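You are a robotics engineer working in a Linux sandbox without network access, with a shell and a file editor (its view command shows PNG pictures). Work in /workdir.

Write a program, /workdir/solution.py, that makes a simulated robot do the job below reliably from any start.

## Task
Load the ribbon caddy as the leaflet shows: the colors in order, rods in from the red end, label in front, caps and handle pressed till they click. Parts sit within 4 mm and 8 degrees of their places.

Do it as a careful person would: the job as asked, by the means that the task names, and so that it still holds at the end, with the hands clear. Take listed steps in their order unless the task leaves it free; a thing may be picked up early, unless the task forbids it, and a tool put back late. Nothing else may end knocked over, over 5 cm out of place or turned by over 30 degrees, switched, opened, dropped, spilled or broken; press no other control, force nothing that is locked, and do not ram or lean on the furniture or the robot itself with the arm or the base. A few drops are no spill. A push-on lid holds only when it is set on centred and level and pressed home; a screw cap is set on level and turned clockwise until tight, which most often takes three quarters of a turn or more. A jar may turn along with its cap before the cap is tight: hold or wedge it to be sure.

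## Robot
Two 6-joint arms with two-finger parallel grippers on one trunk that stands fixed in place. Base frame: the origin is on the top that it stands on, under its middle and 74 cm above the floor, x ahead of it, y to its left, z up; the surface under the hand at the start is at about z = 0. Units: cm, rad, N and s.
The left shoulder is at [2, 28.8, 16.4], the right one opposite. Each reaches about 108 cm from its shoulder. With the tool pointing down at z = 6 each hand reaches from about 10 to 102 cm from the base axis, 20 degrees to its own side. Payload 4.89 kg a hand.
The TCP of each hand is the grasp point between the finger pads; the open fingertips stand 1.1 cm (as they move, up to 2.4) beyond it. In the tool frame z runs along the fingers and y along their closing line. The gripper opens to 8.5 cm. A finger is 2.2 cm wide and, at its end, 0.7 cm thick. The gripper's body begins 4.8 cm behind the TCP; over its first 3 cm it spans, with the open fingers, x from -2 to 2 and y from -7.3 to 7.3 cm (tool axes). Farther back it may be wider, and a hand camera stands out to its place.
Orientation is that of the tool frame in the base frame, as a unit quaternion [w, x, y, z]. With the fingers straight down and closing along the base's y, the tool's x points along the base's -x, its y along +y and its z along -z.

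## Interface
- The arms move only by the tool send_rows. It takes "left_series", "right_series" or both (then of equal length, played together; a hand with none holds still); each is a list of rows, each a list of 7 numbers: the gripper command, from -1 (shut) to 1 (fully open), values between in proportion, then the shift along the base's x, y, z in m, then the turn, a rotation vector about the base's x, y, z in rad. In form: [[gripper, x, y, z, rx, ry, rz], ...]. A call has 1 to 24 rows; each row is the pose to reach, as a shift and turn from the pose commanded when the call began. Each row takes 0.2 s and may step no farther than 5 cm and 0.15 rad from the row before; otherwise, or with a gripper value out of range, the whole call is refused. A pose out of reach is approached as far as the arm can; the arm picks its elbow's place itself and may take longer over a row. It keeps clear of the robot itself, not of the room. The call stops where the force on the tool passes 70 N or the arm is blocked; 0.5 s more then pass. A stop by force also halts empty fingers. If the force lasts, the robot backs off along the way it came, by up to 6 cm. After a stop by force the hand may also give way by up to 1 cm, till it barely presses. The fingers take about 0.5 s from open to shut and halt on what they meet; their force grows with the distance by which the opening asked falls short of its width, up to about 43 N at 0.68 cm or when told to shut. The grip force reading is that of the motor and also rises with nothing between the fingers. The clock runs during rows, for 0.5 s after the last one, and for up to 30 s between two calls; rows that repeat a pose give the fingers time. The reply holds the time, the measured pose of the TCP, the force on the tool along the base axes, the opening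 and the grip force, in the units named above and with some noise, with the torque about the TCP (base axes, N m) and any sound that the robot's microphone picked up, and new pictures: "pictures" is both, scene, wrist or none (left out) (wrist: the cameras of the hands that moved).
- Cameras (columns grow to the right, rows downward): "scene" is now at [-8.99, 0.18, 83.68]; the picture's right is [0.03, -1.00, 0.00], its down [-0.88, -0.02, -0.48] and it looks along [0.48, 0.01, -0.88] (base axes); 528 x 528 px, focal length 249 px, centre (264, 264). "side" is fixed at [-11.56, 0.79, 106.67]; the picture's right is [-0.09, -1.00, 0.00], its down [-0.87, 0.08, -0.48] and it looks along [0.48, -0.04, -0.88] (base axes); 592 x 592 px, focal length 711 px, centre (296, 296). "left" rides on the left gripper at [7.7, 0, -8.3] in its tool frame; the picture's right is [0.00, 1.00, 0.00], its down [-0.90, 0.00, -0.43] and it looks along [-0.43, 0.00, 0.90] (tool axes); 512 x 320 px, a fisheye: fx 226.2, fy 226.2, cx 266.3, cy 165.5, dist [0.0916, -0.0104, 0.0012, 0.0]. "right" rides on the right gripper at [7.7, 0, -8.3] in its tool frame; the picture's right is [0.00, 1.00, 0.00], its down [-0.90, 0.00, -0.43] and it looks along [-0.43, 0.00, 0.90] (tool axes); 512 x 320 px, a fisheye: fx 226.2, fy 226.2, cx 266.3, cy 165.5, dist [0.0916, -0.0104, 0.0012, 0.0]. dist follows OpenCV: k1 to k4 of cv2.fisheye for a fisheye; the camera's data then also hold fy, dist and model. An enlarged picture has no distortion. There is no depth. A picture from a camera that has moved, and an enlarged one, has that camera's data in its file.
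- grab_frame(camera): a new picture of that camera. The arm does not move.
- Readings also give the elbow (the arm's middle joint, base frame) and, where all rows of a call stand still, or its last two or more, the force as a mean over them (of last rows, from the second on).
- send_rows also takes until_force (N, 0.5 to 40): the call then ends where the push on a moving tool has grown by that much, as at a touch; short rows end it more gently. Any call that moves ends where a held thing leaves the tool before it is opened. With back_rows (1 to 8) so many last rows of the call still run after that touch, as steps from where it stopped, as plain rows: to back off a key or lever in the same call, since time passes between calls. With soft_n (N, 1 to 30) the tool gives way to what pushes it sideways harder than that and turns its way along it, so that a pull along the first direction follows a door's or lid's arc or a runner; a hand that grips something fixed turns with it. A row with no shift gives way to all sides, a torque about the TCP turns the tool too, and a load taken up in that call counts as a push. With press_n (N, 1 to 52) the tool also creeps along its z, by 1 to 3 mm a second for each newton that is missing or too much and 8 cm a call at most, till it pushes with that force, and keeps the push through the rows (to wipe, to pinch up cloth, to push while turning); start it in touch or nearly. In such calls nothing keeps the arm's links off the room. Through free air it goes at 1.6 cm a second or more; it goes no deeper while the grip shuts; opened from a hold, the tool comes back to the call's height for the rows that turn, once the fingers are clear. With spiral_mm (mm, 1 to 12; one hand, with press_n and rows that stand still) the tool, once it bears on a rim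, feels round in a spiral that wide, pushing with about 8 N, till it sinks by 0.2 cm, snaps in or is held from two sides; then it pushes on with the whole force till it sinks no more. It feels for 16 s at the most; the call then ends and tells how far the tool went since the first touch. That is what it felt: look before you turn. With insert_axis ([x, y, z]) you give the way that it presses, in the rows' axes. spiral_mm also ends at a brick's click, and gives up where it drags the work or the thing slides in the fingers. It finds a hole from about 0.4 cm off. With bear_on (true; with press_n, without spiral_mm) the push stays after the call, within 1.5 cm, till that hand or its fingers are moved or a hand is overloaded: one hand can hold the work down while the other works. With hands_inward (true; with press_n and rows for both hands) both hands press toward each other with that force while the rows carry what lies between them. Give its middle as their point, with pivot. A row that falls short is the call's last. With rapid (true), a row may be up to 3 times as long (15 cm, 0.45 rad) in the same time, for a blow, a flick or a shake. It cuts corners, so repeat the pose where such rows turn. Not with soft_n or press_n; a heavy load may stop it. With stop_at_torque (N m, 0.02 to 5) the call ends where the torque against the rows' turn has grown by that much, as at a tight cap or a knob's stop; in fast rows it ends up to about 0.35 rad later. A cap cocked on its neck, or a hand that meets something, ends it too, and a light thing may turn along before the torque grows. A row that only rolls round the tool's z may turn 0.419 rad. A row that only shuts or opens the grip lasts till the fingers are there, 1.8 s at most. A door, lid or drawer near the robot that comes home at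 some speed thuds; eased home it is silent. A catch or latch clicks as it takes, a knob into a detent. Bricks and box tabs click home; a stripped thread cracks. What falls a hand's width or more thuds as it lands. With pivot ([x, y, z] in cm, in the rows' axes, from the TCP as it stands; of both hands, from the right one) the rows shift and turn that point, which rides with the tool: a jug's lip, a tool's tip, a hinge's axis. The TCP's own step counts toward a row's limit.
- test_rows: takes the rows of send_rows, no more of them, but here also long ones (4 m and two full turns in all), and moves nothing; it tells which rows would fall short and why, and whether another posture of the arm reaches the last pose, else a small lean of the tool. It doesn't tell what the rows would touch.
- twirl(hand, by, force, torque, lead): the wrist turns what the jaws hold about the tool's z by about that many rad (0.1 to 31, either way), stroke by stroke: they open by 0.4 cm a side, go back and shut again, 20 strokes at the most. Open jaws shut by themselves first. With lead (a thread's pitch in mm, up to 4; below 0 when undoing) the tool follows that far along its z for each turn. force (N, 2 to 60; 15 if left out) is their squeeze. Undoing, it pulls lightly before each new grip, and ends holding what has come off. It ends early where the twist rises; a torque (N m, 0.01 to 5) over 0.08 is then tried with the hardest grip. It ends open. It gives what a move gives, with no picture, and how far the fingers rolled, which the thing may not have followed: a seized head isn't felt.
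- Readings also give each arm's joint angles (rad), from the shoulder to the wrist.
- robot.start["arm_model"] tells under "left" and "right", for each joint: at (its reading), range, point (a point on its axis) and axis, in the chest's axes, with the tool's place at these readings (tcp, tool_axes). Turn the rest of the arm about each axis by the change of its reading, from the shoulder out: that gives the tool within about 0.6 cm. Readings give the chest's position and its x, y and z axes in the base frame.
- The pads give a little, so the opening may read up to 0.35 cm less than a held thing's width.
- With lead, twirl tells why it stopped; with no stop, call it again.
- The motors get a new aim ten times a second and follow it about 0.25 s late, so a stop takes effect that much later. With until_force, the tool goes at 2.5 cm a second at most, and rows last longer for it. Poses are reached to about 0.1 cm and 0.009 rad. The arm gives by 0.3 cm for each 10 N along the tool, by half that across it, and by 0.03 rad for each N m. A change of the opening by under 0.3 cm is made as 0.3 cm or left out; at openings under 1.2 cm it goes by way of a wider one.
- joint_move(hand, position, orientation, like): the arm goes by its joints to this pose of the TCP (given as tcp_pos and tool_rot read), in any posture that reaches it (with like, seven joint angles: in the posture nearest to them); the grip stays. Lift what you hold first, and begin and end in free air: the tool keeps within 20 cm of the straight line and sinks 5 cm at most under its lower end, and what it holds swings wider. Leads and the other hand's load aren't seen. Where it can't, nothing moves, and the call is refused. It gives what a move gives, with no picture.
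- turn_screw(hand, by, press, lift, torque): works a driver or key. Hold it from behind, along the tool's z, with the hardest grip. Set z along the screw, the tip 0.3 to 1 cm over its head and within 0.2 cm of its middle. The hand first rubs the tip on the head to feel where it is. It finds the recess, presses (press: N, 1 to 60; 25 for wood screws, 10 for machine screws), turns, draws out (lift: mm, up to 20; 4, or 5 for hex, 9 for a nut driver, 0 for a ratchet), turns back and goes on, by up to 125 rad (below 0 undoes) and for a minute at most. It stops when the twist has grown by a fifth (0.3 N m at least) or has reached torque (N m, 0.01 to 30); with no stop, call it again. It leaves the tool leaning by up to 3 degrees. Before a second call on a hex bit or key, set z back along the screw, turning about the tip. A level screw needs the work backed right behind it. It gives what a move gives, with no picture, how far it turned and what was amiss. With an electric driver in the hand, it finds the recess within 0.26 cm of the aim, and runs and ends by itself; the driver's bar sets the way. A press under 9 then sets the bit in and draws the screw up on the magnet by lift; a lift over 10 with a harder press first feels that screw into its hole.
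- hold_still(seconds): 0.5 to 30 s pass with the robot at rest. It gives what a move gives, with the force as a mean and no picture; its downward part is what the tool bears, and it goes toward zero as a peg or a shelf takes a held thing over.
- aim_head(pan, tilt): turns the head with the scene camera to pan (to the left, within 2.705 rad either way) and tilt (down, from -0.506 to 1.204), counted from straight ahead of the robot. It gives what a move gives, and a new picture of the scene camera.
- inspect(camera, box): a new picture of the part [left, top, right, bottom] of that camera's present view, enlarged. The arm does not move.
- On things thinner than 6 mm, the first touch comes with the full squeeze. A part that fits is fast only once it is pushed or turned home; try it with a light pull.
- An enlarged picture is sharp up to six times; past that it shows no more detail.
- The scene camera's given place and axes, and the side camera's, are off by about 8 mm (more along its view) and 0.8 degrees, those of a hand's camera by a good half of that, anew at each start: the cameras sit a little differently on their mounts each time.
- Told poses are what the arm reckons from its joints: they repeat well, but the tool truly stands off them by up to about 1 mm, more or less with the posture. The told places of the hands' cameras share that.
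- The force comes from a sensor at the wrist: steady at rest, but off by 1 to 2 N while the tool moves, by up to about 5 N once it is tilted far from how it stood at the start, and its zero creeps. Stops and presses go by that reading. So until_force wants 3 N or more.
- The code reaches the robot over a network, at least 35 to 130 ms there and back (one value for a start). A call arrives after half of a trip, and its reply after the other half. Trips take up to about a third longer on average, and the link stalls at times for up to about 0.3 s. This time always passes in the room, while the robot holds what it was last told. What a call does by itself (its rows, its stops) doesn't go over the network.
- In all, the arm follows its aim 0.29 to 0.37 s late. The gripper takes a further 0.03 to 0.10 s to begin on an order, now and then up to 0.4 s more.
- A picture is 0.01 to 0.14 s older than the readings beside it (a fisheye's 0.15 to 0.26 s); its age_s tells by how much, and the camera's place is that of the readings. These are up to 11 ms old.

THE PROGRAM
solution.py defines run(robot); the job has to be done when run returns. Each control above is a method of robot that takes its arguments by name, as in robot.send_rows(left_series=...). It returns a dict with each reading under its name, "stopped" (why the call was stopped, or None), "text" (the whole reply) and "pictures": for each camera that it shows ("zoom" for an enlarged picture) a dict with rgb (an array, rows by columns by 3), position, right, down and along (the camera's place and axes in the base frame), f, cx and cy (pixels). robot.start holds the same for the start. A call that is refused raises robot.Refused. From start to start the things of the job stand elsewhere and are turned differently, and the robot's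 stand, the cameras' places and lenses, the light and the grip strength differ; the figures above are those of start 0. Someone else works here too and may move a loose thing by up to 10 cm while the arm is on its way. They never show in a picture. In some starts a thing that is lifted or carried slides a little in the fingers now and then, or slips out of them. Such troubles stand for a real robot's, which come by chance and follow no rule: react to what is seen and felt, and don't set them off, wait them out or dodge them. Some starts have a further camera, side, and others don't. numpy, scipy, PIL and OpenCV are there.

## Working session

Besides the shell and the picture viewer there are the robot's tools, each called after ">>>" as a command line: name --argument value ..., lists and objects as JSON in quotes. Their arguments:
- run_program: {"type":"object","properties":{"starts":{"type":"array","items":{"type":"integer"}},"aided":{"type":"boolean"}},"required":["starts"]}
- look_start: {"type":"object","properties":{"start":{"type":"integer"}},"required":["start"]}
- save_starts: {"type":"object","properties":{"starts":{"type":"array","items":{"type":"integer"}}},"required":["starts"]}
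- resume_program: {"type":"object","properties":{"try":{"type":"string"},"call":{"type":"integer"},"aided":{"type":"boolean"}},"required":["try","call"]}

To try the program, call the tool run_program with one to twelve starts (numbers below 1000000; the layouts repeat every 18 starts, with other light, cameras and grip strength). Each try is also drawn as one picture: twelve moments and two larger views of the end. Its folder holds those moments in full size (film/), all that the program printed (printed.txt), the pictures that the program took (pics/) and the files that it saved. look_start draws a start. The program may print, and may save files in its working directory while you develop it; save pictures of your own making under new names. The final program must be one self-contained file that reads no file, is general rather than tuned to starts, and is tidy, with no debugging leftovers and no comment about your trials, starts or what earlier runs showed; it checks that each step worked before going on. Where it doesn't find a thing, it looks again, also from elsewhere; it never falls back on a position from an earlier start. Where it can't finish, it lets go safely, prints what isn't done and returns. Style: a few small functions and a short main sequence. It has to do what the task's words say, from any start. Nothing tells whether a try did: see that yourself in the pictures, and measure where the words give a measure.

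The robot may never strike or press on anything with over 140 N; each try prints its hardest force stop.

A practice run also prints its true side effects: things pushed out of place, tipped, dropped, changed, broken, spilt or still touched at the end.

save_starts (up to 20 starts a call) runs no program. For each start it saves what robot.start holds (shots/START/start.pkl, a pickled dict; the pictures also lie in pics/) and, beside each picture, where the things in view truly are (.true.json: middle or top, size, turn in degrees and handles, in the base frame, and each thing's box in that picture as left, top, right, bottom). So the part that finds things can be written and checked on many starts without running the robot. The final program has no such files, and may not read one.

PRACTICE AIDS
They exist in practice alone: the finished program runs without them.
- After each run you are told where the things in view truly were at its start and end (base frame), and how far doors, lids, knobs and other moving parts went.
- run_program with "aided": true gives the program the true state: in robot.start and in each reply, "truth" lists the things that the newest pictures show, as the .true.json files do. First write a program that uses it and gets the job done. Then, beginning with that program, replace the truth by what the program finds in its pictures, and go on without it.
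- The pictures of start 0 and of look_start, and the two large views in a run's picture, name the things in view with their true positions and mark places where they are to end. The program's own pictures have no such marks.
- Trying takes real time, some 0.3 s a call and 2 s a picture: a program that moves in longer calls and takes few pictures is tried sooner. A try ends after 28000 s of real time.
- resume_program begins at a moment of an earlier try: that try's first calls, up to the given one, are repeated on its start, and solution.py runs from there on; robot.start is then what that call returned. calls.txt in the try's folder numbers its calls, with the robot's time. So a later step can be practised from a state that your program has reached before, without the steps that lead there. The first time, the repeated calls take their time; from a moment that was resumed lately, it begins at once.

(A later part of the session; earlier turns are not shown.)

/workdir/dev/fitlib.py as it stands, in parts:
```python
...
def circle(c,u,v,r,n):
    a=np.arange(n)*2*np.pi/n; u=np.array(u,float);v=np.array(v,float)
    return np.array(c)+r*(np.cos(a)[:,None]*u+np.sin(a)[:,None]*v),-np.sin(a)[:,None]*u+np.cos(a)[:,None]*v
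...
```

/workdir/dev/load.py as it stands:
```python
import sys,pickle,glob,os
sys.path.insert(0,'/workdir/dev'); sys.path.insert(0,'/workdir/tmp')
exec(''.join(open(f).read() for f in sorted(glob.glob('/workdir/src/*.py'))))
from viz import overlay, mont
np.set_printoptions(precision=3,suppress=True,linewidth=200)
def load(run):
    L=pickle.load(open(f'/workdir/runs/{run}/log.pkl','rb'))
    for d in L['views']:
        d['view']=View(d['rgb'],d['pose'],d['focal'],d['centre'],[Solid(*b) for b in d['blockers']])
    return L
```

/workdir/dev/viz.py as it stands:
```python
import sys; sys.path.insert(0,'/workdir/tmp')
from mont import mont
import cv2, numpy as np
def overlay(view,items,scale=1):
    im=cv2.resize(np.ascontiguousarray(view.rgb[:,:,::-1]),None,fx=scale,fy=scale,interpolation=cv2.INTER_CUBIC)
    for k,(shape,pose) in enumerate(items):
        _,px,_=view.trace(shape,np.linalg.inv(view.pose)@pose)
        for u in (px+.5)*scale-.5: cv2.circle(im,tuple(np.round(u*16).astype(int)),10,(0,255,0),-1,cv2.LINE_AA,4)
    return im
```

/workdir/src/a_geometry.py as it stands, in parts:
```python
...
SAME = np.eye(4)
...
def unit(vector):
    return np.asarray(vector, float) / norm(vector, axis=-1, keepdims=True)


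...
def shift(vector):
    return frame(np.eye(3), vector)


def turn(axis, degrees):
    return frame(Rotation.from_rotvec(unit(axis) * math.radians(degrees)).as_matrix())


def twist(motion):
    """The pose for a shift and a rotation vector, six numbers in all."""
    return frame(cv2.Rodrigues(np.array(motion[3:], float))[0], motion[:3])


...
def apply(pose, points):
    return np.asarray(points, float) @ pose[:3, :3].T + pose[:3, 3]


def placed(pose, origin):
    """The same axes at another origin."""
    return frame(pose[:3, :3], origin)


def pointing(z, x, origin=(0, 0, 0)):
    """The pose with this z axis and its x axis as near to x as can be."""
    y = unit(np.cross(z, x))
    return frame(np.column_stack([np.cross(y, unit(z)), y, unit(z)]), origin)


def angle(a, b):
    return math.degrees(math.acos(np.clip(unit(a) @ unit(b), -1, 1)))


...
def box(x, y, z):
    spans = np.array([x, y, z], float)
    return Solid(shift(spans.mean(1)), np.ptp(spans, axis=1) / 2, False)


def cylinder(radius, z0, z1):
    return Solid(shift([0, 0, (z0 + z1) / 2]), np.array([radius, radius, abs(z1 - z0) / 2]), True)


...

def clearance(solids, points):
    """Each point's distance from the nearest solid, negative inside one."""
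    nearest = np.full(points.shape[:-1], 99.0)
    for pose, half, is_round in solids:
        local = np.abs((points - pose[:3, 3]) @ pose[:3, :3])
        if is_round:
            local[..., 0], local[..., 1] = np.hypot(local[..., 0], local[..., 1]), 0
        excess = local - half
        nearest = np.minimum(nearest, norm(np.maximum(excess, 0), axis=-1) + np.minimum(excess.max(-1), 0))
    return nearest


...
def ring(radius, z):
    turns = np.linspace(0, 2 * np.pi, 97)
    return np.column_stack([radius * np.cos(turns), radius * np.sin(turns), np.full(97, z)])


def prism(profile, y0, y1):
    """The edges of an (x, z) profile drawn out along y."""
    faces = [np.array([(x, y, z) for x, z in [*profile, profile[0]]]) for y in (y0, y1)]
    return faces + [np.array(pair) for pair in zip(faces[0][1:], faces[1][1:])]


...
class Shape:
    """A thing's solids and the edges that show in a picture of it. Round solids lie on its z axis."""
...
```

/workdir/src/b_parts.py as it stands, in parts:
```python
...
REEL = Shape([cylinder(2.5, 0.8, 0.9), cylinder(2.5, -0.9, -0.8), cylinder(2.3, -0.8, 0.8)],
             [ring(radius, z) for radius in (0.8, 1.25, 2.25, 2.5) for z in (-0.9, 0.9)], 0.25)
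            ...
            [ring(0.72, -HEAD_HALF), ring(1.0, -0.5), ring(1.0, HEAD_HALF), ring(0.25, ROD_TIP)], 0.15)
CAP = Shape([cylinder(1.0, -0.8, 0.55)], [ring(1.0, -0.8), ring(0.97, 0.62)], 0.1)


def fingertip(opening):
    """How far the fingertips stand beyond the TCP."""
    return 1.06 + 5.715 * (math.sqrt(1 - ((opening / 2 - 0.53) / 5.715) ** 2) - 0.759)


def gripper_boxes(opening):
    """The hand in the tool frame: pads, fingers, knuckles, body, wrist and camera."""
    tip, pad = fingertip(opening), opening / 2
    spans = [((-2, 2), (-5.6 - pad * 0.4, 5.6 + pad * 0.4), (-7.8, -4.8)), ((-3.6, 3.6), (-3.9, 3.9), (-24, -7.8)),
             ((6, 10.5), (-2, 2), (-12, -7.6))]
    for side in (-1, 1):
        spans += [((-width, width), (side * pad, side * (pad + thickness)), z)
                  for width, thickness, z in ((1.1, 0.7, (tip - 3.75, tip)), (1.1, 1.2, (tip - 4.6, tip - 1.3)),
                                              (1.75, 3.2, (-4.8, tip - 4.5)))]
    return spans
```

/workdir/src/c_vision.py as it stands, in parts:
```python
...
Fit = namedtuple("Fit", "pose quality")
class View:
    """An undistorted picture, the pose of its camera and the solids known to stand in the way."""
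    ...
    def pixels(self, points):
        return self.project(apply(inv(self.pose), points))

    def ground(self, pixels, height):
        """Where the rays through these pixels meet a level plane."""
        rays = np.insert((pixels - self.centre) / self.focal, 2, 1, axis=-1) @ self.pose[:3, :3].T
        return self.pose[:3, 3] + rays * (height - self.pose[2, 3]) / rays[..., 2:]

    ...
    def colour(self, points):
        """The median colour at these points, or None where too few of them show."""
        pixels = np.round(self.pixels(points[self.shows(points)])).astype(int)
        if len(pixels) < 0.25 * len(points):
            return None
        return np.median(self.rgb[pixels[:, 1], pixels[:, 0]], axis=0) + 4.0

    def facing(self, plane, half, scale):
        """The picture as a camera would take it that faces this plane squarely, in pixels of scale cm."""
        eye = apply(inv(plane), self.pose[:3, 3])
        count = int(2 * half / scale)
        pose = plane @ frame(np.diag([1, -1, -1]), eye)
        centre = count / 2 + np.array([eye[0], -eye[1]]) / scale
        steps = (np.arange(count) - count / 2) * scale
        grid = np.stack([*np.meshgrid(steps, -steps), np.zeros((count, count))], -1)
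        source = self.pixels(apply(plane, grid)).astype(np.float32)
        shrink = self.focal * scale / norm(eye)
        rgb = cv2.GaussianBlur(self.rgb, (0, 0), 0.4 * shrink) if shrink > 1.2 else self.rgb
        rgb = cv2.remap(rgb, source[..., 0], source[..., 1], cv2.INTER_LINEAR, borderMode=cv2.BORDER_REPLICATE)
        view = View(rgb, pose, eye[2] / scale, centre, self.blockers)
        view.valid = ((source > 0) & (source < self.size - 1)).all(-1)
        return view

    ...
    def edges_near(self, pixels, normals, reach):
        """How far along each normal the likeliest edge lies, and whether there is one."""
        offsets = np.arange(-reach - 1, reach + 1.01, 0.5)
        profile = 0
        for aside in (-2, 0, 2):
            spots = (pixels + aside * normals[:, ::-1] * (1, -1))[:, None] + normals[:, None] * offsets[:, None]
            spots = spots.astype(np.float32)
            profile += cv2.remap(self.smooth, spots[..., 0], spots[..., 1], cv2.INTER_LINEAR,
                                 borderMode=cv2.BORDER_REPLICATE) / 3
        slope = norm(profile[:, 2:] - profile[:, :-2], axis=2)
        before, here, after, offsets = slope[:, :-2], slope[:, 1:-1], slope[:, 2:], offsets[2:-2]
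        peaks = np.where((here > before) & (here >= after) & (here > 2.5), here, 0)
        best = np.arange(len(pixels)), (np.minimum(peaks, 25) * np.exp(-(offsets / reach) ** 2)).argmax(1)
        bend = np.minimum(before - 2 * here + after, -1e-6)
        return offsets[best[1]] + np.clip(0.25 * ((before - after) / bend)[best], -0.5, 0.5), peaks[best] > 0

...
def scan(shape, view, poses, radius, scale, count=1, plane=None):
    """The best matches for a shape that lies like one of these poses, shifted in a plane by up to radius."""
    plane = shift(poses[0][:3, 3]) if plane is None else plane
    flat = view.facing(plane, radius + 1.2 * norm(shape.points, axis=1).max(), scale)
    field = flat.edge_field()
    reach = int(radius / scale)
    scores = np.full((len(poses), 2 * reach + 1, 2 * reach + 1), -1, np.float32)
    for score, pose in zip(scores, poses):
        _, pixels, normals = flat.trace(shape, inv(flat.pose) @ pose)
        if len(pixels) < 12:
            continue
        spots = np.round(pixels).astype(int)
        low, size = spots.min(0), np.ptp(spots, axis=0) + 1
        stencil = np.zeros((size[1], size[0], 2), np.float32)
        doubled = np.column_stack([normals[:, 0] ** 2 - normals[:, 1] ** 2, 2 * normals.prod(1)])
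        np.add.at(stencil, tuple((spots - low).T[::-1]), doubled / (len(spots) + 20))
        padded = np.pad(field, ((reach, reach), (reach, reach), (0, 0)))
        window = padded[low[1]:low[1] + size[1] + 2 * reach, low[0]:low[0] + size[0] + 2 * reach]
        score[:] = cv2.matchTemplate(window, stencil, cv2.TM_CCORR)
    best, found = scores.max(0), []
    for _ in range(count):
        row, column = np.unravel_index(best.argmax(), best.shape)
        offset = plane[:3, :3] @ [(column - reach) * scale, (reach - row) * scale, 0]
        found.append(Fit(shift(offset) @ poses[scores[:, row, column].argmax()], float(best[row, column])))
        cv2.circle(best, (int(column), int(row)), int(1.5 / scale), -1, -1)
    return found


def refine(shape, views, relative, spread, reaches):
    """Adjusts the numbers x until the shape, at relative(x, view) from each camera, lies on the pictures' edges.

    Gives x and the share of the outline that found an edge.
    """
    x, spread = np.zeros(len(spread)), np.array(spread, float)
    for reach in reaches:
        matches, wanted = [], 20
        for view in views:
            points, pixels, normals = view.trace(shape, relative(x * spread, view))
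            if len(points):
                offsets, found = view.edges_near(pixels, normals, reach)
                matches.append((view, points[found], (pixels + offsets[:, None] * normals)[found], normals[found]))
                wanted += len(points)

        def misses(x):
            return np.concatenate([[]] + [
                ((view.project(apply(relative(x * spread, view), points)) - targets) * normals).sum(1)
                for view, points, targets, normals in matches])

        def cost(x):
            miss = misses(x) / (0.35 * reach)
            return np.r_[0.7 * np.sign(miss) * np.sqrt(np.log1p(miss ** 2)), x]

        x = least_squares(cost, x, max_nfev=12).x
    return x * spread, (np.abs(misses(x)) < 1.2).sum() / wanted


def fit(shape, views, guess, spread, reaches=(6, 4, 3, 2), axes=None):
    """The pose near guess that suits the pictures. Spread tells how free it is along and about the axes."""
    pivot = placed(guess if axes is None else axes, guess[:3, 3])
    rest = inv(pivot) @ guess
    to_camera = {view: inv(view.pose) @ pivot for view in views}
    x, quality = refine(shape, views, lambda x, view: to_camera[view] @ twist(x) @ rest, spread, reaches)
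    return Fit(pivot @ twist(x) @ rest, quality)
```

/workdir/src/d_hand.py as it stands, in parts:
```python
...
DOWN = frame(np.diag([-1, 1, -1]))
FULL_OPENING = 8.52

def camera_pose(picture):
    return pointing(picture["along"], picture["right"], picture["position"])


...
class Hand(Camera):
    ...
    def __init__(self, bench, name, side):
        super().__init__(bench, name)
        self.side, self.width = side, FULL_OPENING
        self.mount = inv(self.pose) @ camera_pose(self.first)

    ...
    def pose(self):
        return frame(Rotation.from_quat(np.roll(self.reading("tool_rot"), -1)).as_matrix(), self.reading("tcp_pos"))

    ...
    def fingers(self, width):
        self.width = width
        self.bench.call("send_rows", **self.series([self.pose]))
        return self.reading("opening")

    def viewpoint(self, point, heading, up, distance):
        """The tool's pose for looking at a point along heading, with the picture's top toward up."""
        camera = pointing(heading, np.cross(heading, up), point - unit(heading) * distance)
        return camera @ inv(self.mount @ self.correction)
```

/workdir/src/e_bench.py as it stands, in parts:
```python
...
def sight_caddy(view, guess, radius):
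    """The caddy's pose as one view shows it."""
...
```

View /workdir/tmp/m.png

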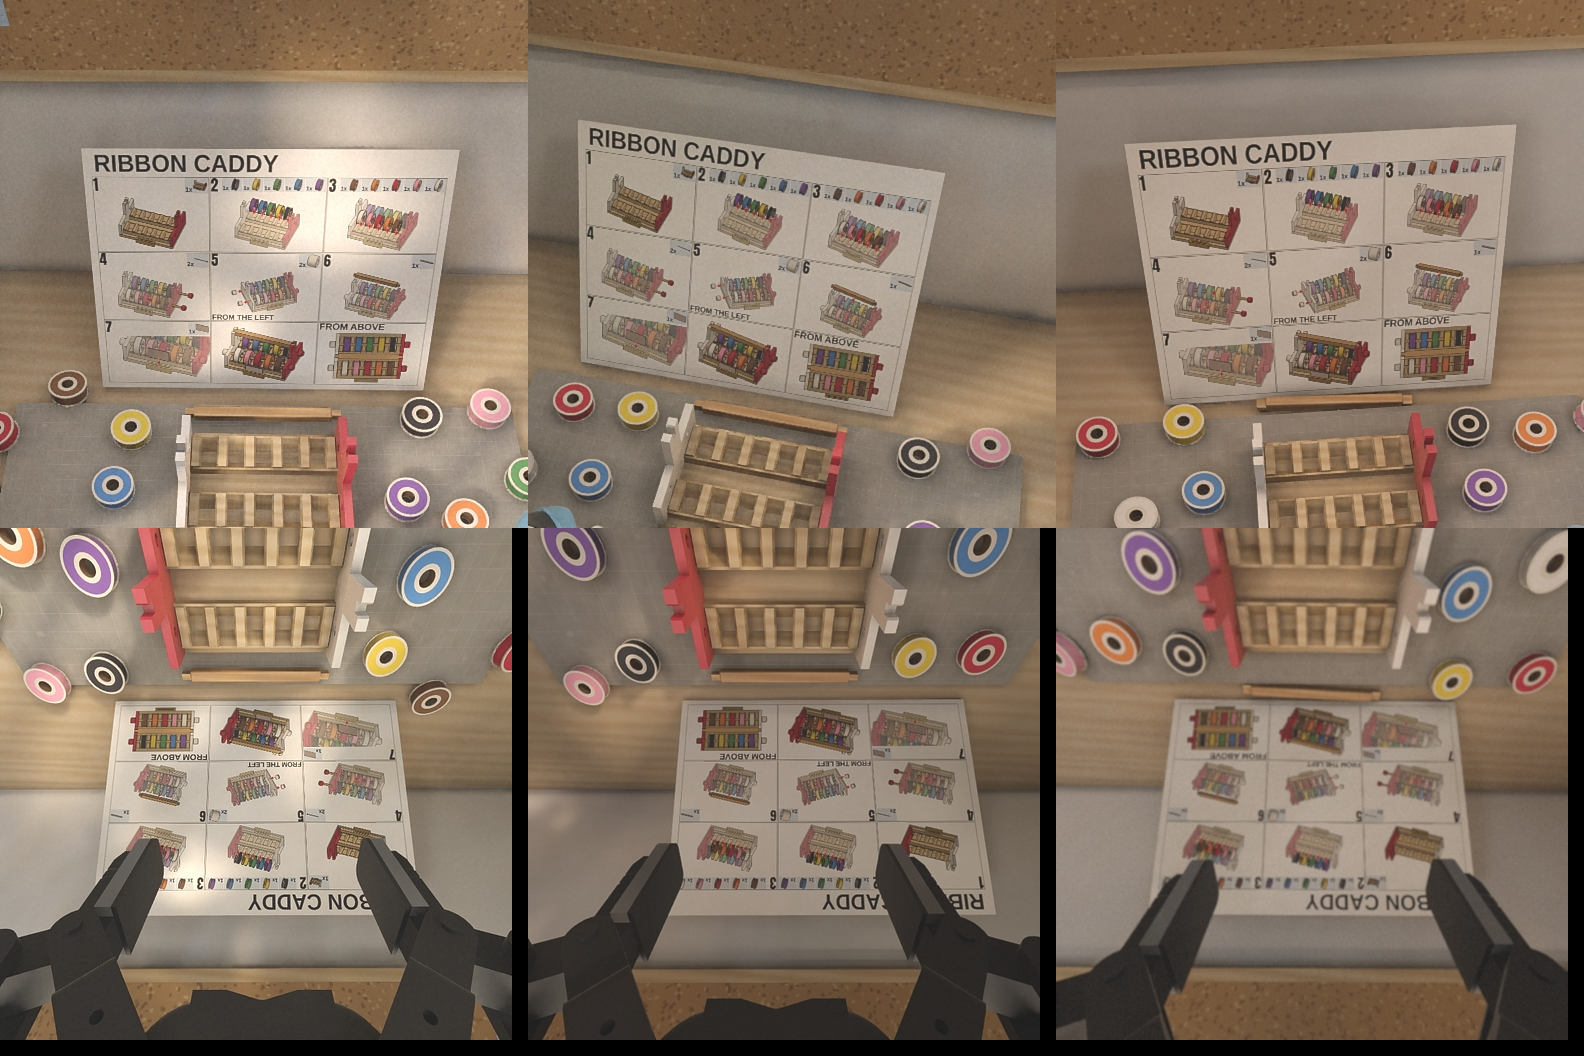

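View /workdir/tmp/m2.png

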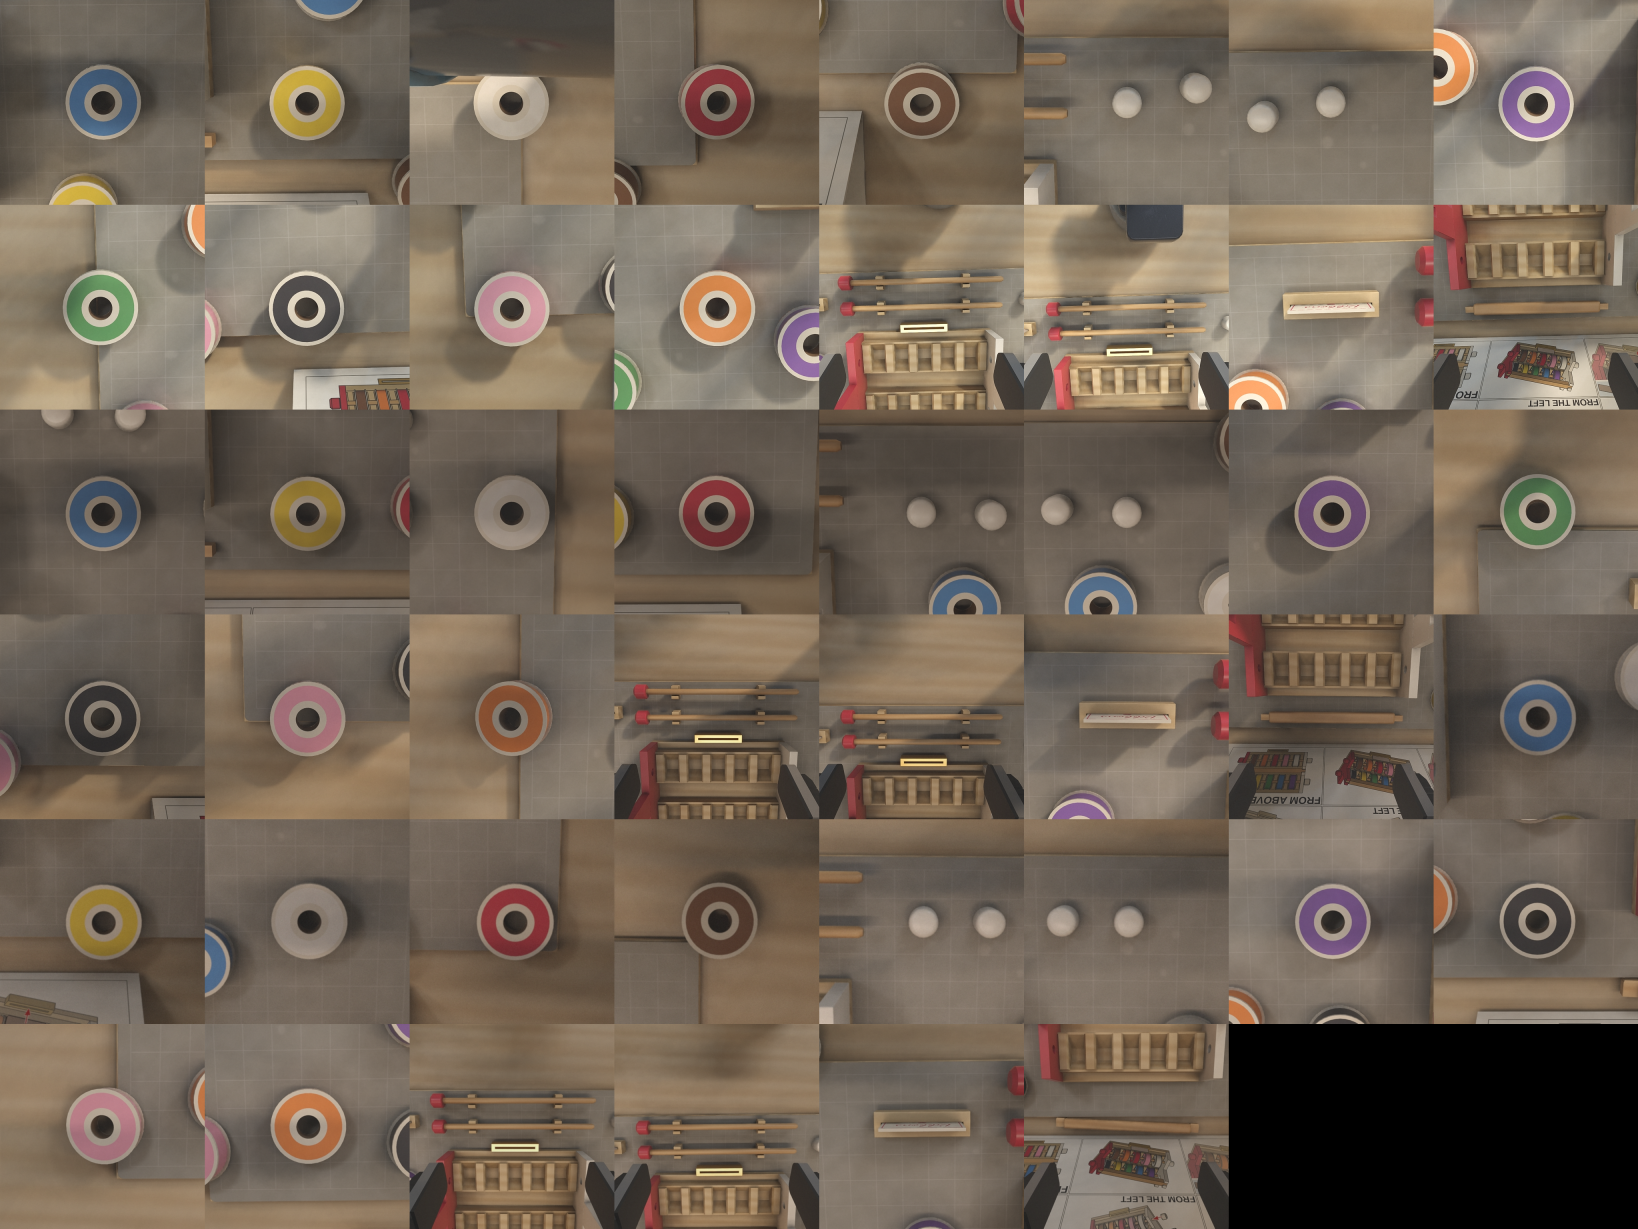

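```bash
cd /workdir && cat > tmp/t1.py <<'EOF'
exec(open('/workdir/dev/load.py').read())
# corners as (scene px) , (wrist px): left-bottom,right-bottom,right-top,left-top (robot's left = +y)
C={'007_start0':([(103,387),(423,389),(459,150),(82,149)],[(396,701-528),(117,702-528),None,None]),
   '007_start6':([(581-528,361),(893-528,416),(945-528,173),(579-528,121)],[(963-528,700-528),(683-528,700-528),None,(996-528,914-528)]),
   '007_start13':([(1166-1056,404),(1491-1056,384),(1516-1056,125),(1125-1056,143)],[(1454-1056,702-528),(1175-1056,700-528),None,None])}
for r,(a,b) in C.items():
    L=load(r); v0=L['views'][0]['view']; s=sight_caddy(v0,shift([33,0,0]),25).pose
    corr=L['caddy']@inv(s)
    v=L['views'][4]['view']; v.pose=corr@v.pose
    w=[d['view'] for d in L['views'] if d['tag']=='leaf'][0]
    def cs(x):
        P=twist([x[0],x[1],x[2],0,0,x[3]])@turn(Y,x[4]); return apply(P,[(0,x[5]/2,0),(0,-x[5]/2,0),(0,-x[5]/2,x[6]),(0,x[5]/2,x[6])])
    def c(x):
        p=cs(x); return np.r_[(v.pixels(p)-a).ravel(),np.ravel([w.pixels(q)-u for q,u in zip(p,b) if u])]
    o=least_squares(c,[50,0,0,0,30,42,30]); print(r,o.x,np.abs(o.fun).max(),'rel',o.x[:2]-L['caddy'][:2,3])
    print(' wall',w.ground(np.array([[40.,790-528],[470,790-528]]),0)[:,0]-L['caddy'][0,3])
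for r in ('007_start0','007_start6','007_start13','007_start15'):
    L=load(r)
    for d in L['views']:
        if 'reel' not in d['tag']: continue
        v=d['view']; p=d['point']; t=[t for t in L['truth'] if t['name']==d['tag'][6:]][0]
        g=scan(REEL,v,[shift([p[0],p[1],1.7])],3,0.08,plane=shift([p[0],p[1],2.6]))[0]
        f=fit(REEL,[v],g.pose,[.5,.5,.6,.15,.15,1e-3])
        col=v.colour(apply(f.pose,ring(1.75,.9))); hub=v.colour(apply(f.pose,ring(1.03,.9)))
        print(r[4:],d['tag'][6:12],'%.2f %.2f'%(g.quality,f.quality),f.pose[:3,3]-p,'tilt %.1f %.1f'%(angle(f.pose[:3,2],Z),t['tilt']),col/hub,hub)
EOF
python3 tmp/t1.py
```

```text
007_start0 [44.281 -2.478  0.152  0.02  30.864 42.197 29.867] 2.4040833953117158 rel [14.888  0.189]
 wall [35.571 35.113]
007_start6 [48.792 17.887  0.69   0.003 29.895 41.859 29.852] 1.8072006924629704 rel [14.345  5.584]
 wall [35.141 35.253]
007_start13 [49.323 -7.631  0.394  0.002 30.341 42.133 29.99 ] 2.363086689280351 rel [14.936  0.006]
 wall [35.989 36.019]
start0 blue s 0.88 0.88 [-0.017 -0.038 -0.098] tilt 1.5 0.0 [0.47  0.691 1.   ] [149. 139. 124.]
start0 yellow 0.89 0.88 [-0.031 -0.054 -0.113] tilt 1.2 0.0 [1.022 0.936 0.417] [185. 172. 151.]
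start0 white  0.56 0.71 [-0.061 -0.086 -0.043] tilt 0.4 0.0 [0.989 1.017 1.066] [190. 174. 152.]
start0 red sa 0.82 0.90 [-0.069 -0.056 -0.076] tilt 12.5 12.0 [0.909 0.407 0.505] [132. 123. 109.]
start0 brown  0.77 0.47 [ 0.03  -0.059 -0.251] tilt 0.7 11.0 [0.622 0.491 0.439] [172. 159. 139.]
start0 purple 0.89 0.89 [-0.111 -0.088  0.016] tilt 0.3 0.0 [0.658 0.512 0.88 ] [225. 213. 192.]
start0 green  0.89 0.89 [-0.097 -0.117 -0.014] tilt 0.1 0.0 [0.507 0.78  0.56 ] [209. 200. 182.]
start0 black  0.89 0.90 [-0.109 -0.044 -0.005] tilt 0.0 0.0 [0.367 0.366 0.4  ] [226. 216. 195.]
start0 pink s 0.83 0.89 [-0.085 -0.065 -0.015] tilt 0.1 0.0 [1.025 0.783 0.913] [198. 189. 172.]
start0 orange 0.89 0.88 [-0.109 -0.063 -0.009] tilt 0.2 0.0 [1.009 0.684 0.441] [217. 206. 186.]
start6 blue s 0.88 0.89 [-0.064 -0.037 -0.099] tilt 0.7 0.0 [0.485 0.701 1.01 ] [130. 117. 103.]
start6 yellow 0.87 0.90 [-0.016 -0.021 -0.109] tilt 1.6 0.0 [0.979 0.9   0.447] [145. 130. 114.]
start6 white  0.70 0.88 [-0.079 -0.029 -0.088] tilt 0.3 0.0 [1.06  1.074 1.131] [133. 121. 107.]
start6 red sa 0.88 0.90 [-0.038 -0.046 -0.127] tilt 1.6 0.0 [0.871 0.4   0.477] [140. 125. 111.]
start6 purple 0.89 0.89 [-0.071 -0.029 -0.01 ] tilt 0.3 0.0 [0.639 0.497 0.873] [169. 153. 134.]
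start6 green  0.88 0.87 [-0.18  -0.003  0.03 ] tilt 2.2 13.0 [0.475 0.729 0.542] [183. 170. 153.]
start6 black  0.89 0.89 [-0.054 -0.015 -0.039] tilt 1.7 0.0 [0.386 0.403 0.44 ] [140. 129. 116.]
start6 pink s 0.82 0.88 [-0.042 -0.024 -0.03 ] tilt 1.3 0.0 [1.05  0.776 0.925] [159. 147. 133.]
start6 orange 0.78 0.52 [-0.058 -0.268  0.138] tilt 1.9 18.0 [1.037 0.672 0.478] [134. 125. 113.]
start13 blue s 0.88 0.89 [-0.071  0.117  0.186] tilt 1.4 0.0 [0.464 0.675 0.991] [138. 126. 114.]
start13 yellow 0.88 0.90 [-0.068  0.089  0.118] tilt 1.3 0.0 [1.    0.919 0.433] [152. 136. 120.]
start13 white  0.66 0.78 [-0.075  0.075  0.154] tilt 1.1 0.0 [1.072 1.079 1.124] [139. 126. 113.]
start13 red sa 0.89 0.90 [-0.097  0.085  0.114] tilt 1.5 0.0 [0.891 0.388 0.484] [156. 139. 122.]
start13 brown  0.87 0.87 [-0.238  0.093  0.192] tilt 5.9 11.0 [0.62  0.5   0.453] [137. 122. 106.]
start13 purple 0.89 0.87 [-0.11   0.012  0.   ] tilt 0.2 0.0 [0.648 0.515 0.872] [176. 163. 148.]
start13 black  0.89 0.90 [-0.089  0.042 -0.03 ] tilt 1.6 0.0 [0.385 0.391 0.429] [169. 156. 140.]
start13 pink s 0.77 0.50 [-0.062 -0.148 -0.169] tilt 1.5 15.0 [1.047 0.774 0.924] [171. 159. 144.]
start13 orange 0.88 0.90 [-0.102  0.11  -0.027] tilt 1.4 0.0 [1.023 0.667 0.456] [174. 162. 147.]
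start15 blue s 0.88 0.89 [ 0.113  0.023 -0.041] tilt 1.4 0.0 [0.475 0.689 1.   ] [141. 132. 116.]
start15 yellow 0.88 0.90 [ 0.111  0.015 -0.045] tilt 1.9 0.0 [1.015 0.926 0.449] [130. 121. 107.]
start15 white  0.69 0.87 [0.057 0.028 0.011] tilt 1.0 0.0 [1.063 1.083 1.129] [143. 133. 116.]
start15 red sa 0.85 0.90 [ 0.025  0.065 -0.07 ] tilt 10.6 11.0 [0.894 0.408 0.5  ] [141. 130. 112.]
start15 brown  0.89 0.90 [ 0.094  0.022 -0.042] tilt 1.9 0.0 [0.625 0.504 0.459] [152. 141. 122.]
start15 purple 0.88 0.89 [ 0.017 -0.089 -0.063] tilt 1.3 0.0 [0.662 0.541 0.885] [130. 122. 113.]
start15 green  0.87 0.89 [-0.126 -0.024  0.045] tilt 2.4 10.0 [0.497 0.743 0.548] [157. 148. 135.]
start15 black  0.89 0.89 [ 0.054 -0.085 -0.071] tilt 1.9 0.0 [0.385 0.389 0.431] [161. 149. 130.]
start15 pink s 0.78 0.90 [ 0.009 -0.108 -0.054] tilt 10.7 11.0 [1.055 0.77  0.926] [163. 152. 135.]
```

```bash
cd /workdir
python3 - <<'EOF'
p='src/b_parts.py'; s=open(p).read()
s=s.replace('''CAP = Shape([cylinder(1.0, -0.8, 0.55)], [ring(1.0, -0.8), ring(0.97, 0.62)], 0.1)
''','''CAP = Shape([cylinder(1.0, -0.8, 0.55)], [ring(1.0, -0.8), ring(0.97, 0.62)], 0.1)
LEAFLET = Shape([box((0.1, 12), (-21, 21), (0, 30))], prism([(0, 0), (0, 30)], -21, 21), 1.0)
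''')
s=s.replace('''             ((6, 10.5), (-2, 2), (-12, -7.6))]''','''             ((-6, 6), (-6, 6), (-31, -17)), ((6, 10.5), (-2, 2), (-12, -7.6))]''').replace("(-24, -7.8)","(-17, -7.8)")
s+='''def pinch(site, lean, width, depth):
    """The tool's pose for gripping at a site whose z is the way in, y the closing line and x the camera's side.

    The hand leans toward its camera by lean degrees, and its pads reach depth beyond the site's origin.
    """
    sine, cosine = math.sin(math.radians(lean)), math.cos(math.radians(lean))
    x = (1.1 - depth * abs(sine)) * np.clip(lean / 45, -1, 1)
    z = fingertip(width) + (1.1 * abs(sine) - depth - x * sine) / cosine
    return site @ turn(Y, -lean) @ shift([-x, 0, -z])


'''
s=s.replace("\n\n\n\ndef pinch","\n\n\ndef pinch")
open(p,'w').write(s)

p='src/a_geometry.py'; s=open(p).read()
s=s.replace('''def clearance(solids, points):''','''def skin(solids):
    """Points all over these solids' bounding boxes."""
    clouds = []
    for pose, half, _ in solids:
        marks = [np.linspace(-1, 1, int(min(2.5 + 2 * size, 8))) for size in half]
        grid = np.stack(np.meshgrid(*marks), -1).reshape(-1, 3)
        clouds.append(apply(pose, grid[np.abs(grid).max(1) == 1] * half))
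    return np.vstack(clouds)


def clearance(solids, points):''')
s=s.replace('''def pointing(z, x''','''def raised(pose, height):
    return placed(pose, [*pose[:2, 3], max(height, pose[2, 3])])


def apart(a, b):
    return norm(a[:3, 3] - b[:3, 3])


def pointing(z, x''')
open(p,'w').write(s)

p='src/c_vision.py'; s=open(p).read()
s=s.replace("view = View(rgb, pose, eye[2] / scale, centre, self.blockers)","view = View(rgb, pose, eye[2] / scale, centre)")
s=s.replace('''    return Fit(pivot @ twist(x) @ rest, quality)
''','''    return Fit(pivot @ twist(x) @ rest, quality)


def best(fits):
    return max(fits, key=lambda one: one.quality)
''')
s=s.replace("best = np.arange(len(pixels)), (np","choice = np.arange(len(pixels)), (np").replace("return offsets[best[1]] + np.clip(0.25 * ((before - after) / bend)[best], -0.5, 0.5), peaks[best] > 0","return offsets[choice[1]] + np.clip(0.25 * ((before - after) / bend)[choice], -0.5, 0.5), peaks[choice] > 0")
s=s.replace("best, found = scores.max(0), []","peaks, found = scores.max(0), []").replace("best.argmax(), best.shape","peaks.argmax(), peaks.shape").replace("float(best[row, column])","float(peaks[row, column])").replace("cv2.circle(best,","cv2.circle(peaks,")
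s=s.replace("(np.abs(misses(x)) < 1.2).sum() / wanted","np.exp(-(misses(x) / 1.2) ** 2).sum() / wanted")
open(p,'w').write(s)

p='src/d_hand.py'; s=open(p).read()
s=s.replace('''        self.side, self.width = side, FULL_OPENING
''','''        self.side, self.width, self.load, self.grip, self.caddy = side, FULL_OPENING, None, SAME, None
        joint = bench.robot.start["arm_model"][name]["joints"][0]
        self.foot = np.add(bench.robot.start["chest position"], joint["point"])[:2]
''')
i=s.index("    def viewpoint")
s=s[:i]+'''    def viewpoint(self, point, axes, distance):
        """The tool's pose with these axes from which the camera sees a point clear of the fingers."""
        sight = self.mount[:3, 3] + distance * unit(Z - 0.23 * X)
        return placed(axes, point - axes[:3, :3] @ sight)


'''
s=s.replace('''def camera_pose(picture):''','''def attitude(yaw, lean):
    """The tool's axes, turned from straight down by yaw and leaning toward the camera's side."""
    return turn(Z, yaw) @ DOWN @ turn(Y, -lean)


def camera_pose(picture):''')
open(p,'w').write(s)
EOF
python3 - <<'EOF'
import pickle
s=pickle.load(open('/workdir/shots/0/start.pkl','rb'))
print(s['arm_model']['left'].keys() if isinstance(s['arm_model']['left'],dict) else s['arm_model']['left']); print(s['arm_model']['left']); print([k for k in s])
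EOF
cat dev/base0.py | head -40; cat dev/kin.py
```

```text
dict_keys(['at', 'range', 'point', 'axis', 'slides', 'tcp', 'tool_axes'])
{'at': [0.29601, 0.13439, 0.0, 1.39888, 1.53275, 1.57027, 0.29758], 'range': [[-2.96706, 2.96706], [-1.65806, 1.95477], [0.0, 0.0], [0.03491, 2.86234], [-1.15192, 4.76475], [-2.96706, 2.96706], [-3.05433, 3.05433]], 'point': [[6.0, 42.0, 0.0], [1.97, 28.8, 0.0], [1.97, 28.8, 0.0], [11.24, 39.67, 42.12], [48.71, 28.24, 43.59], [45.0, 16.09, 43.59], [54.56, 13.17, 33.59]], 'axis': [[0.0, 0.0, -1.0], [0.2918, 0.9565, 0.0], [0.0, 0.0, 0.0], [0.2918, 0.9565, 0.0], [-0.2918, -0.9565, 0.0], [0.9565, -0.2918, -0.0005], [0.0006, 0.0004, 1.0]], 'slides': [False, False, False, False, False, False, False], 'tcp': [54.55, 13.17, 19.38], 'tool_axes': [[-1.0, -0.0015, 0.0006], [-0.0015, 1.0, -0.0004], [-0.0006, -0.0004, -1.0]]}
['stopped', 'text', 'time_s', 'left_tcp_pos', 'left_tool_rot', 'left_wrist_force', 'left_moment', 'left_opening', 'left_finger_force', 'left_joint angles', 'left_elbow', 'right_tcp_pos', 'right_tool_rot', 'right_wrist_force', 'right_moment', 'right_opening', 'right_finger_force', 'right_joint angles', 'right_elbow', 'chest position', 'chest axes', 'head pan, tilt', 'pictures', 'arm_model']
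import numpy as np, cv2, pickle, math
from scipy.spatial.transform import Rotation as Rot
def unit(v):
    v=np.asarray(v,float); return v/np.linalg.norm(v)
def turn(axis,deg): return Rot.from_rotvec(unit(axis)*np.radians(deg)).as_matrix()
DOWN=np.diag([-1.,1,-1])
X,Y,Z=np.eye(3)
class Rig:
    def __init__(s,robot):
        s.robot=robot; s.r=robot.start; s.grip={'left':1.,'right':1.}; s.log=[]
    def pose(s,h):
        w,x,y,z=s.r[h+'_tool_rot']
        return np.array(s.r[h+'_tcp_pos'],float),Rot.from_quat([x,y,z,w]).as_matrix()
    def call(s,name,**k):
        r=getattr(s.robot,name)(**k)
        if 'left_tcp_pos' in r: s.r={**s.r,**r}
        return r
    def move(s,h,p=None,R=None,grip=None,step=3.5,**k):
        for it in range(6):
            p0,R0=s.pose(h)
            if p is None: p=p0
            if R is None: R=R0
            if grip is not None: s.grip[h]=grip
            d=np.asarray(p)-p0; w=Rot.from_matrix(R@R0.T).as_rotvec()
            n=max(1,math.ceil(max(np.linalg.norm(d)/step,np.linalg.norm(w)/0.14)))
            rows=[[s.grip[h],*(d*i/n/100),*(w*i/n)] for i in range(1,min(n,23)+1)]
            rows.append(rows[-1])
            r=s.call('send_rows',**{h+'_series':rows},**k)
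            if r['stopped']: print('stopped',r['stopped']); break
            if n<=23: break
        p1,R1=s.pose(h)
        print(h,'to',np.round(p,2),'err',np.round(p1-p,2),np.round(Rot.from_matrix(R1@R.T).as_rotvec(),4),'q',s.r[h+'_joint angles'])
        return r
    def shot(s,cam,tag,box=None):
        r=s.call('inspect',camera=cam,box=box) if box else s.call('grab_frame',camera=cam)
        pic=list(r['pictures'].values())[0]
        s.log.append((tag,cam,pic,{k:v for k,v in s.r.items() if k not in('pictures','text','arm_model')}))
        return pic
    def save(s): pickle.dump(s.log,open('log.pkl','wb'))
def cam_pose(target,along,up_hint,dist):
import numpy as np, pickle
from scipy.spatial.transform import Rotation as Rot
S=pickle.load(open('/workdir/shots/0/start.pkl','rb'))
J=[0,1,3,4,5,6]
class Arm:
    def __init__(s,h,start=S):
        m=start['arm_model'][h]; c=np.array(start['chest position'])
        s.h=h; s.at=np.array(m['at'])[J]; s.pt=np.array(m['point'])[J]+c; s.ax=np.array(m['axis'])[J]
        s.ax/=np.linalg.norm(s.ax,axis=1)[:,None]
        s.rng=np.array(m['range'])[J]; s.tcp=np.array(m['tcp'])+c; s.R=np.array(m['tool_axes']).T
    def fk(s,q):
        R=np.eye(3); t=np.zeros(3); P=[];A=[]
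        for i in range(6):
            P.append(R@s.pt[i]+t); A.append(R@s.ax[i])
            Q=Rot.from_rotvec(s.ax[i]*(q[i]-s.at[i])).as_matrix()
            t=t+R@(s.pt[i]-Q@s.pt[i]); R=R@Q
        return R@s.tcp+t,R@s.R,np.array(P),np.array(A)
    def ik(s,p,R,q,n=40):
        q=np.array(q,float)
        for _ in range(n):
            p0,R0,P,A=s.fk(q)
            e=np.r_[(p-p0)/30,Rot.from_matrix(R@R0.T).as_rotvec()]
            if np.linalg.norm(e)<1e-4: break
            Jm=np.vstack([np.cross(A,p0-P).T/30,A.T])
            dq=np.linalg.solve(Jm.T@Jm+1e-4*np.eye(6),Jm.T@e)
            q=np.clip(q+dq*min(1,0.3/np.abs(dq).max()),s.rng[:,0],s.rng[:,1])
        return q,np.linalg.norm(e)
    def follow(s,q,p,R,n=20):
        p0,R0,_,_=s.fk(q); w=Rot.from_matrix(R@R0.T).as_rotvec(); out=[]
        for i in range(1,n+1):
            q,e=s.ik(p0+(p-p0)*i/n,Rot.from_rotvec(w*i/n).as_matrix()@R0,q); out.append((q,e))
        return out
    def solve(s,p,R):
        return s.follow(s.at,np.asarray(p,float),R)[-1]
    def joints(s,q):
        p,R,P,A=s.fk(q)
        return dict(sh=P[1],el=P[2],w1=P[3],w2=P[4],w3=p-R[:,2]*24.2,fl=P[5],tcp=p)
```

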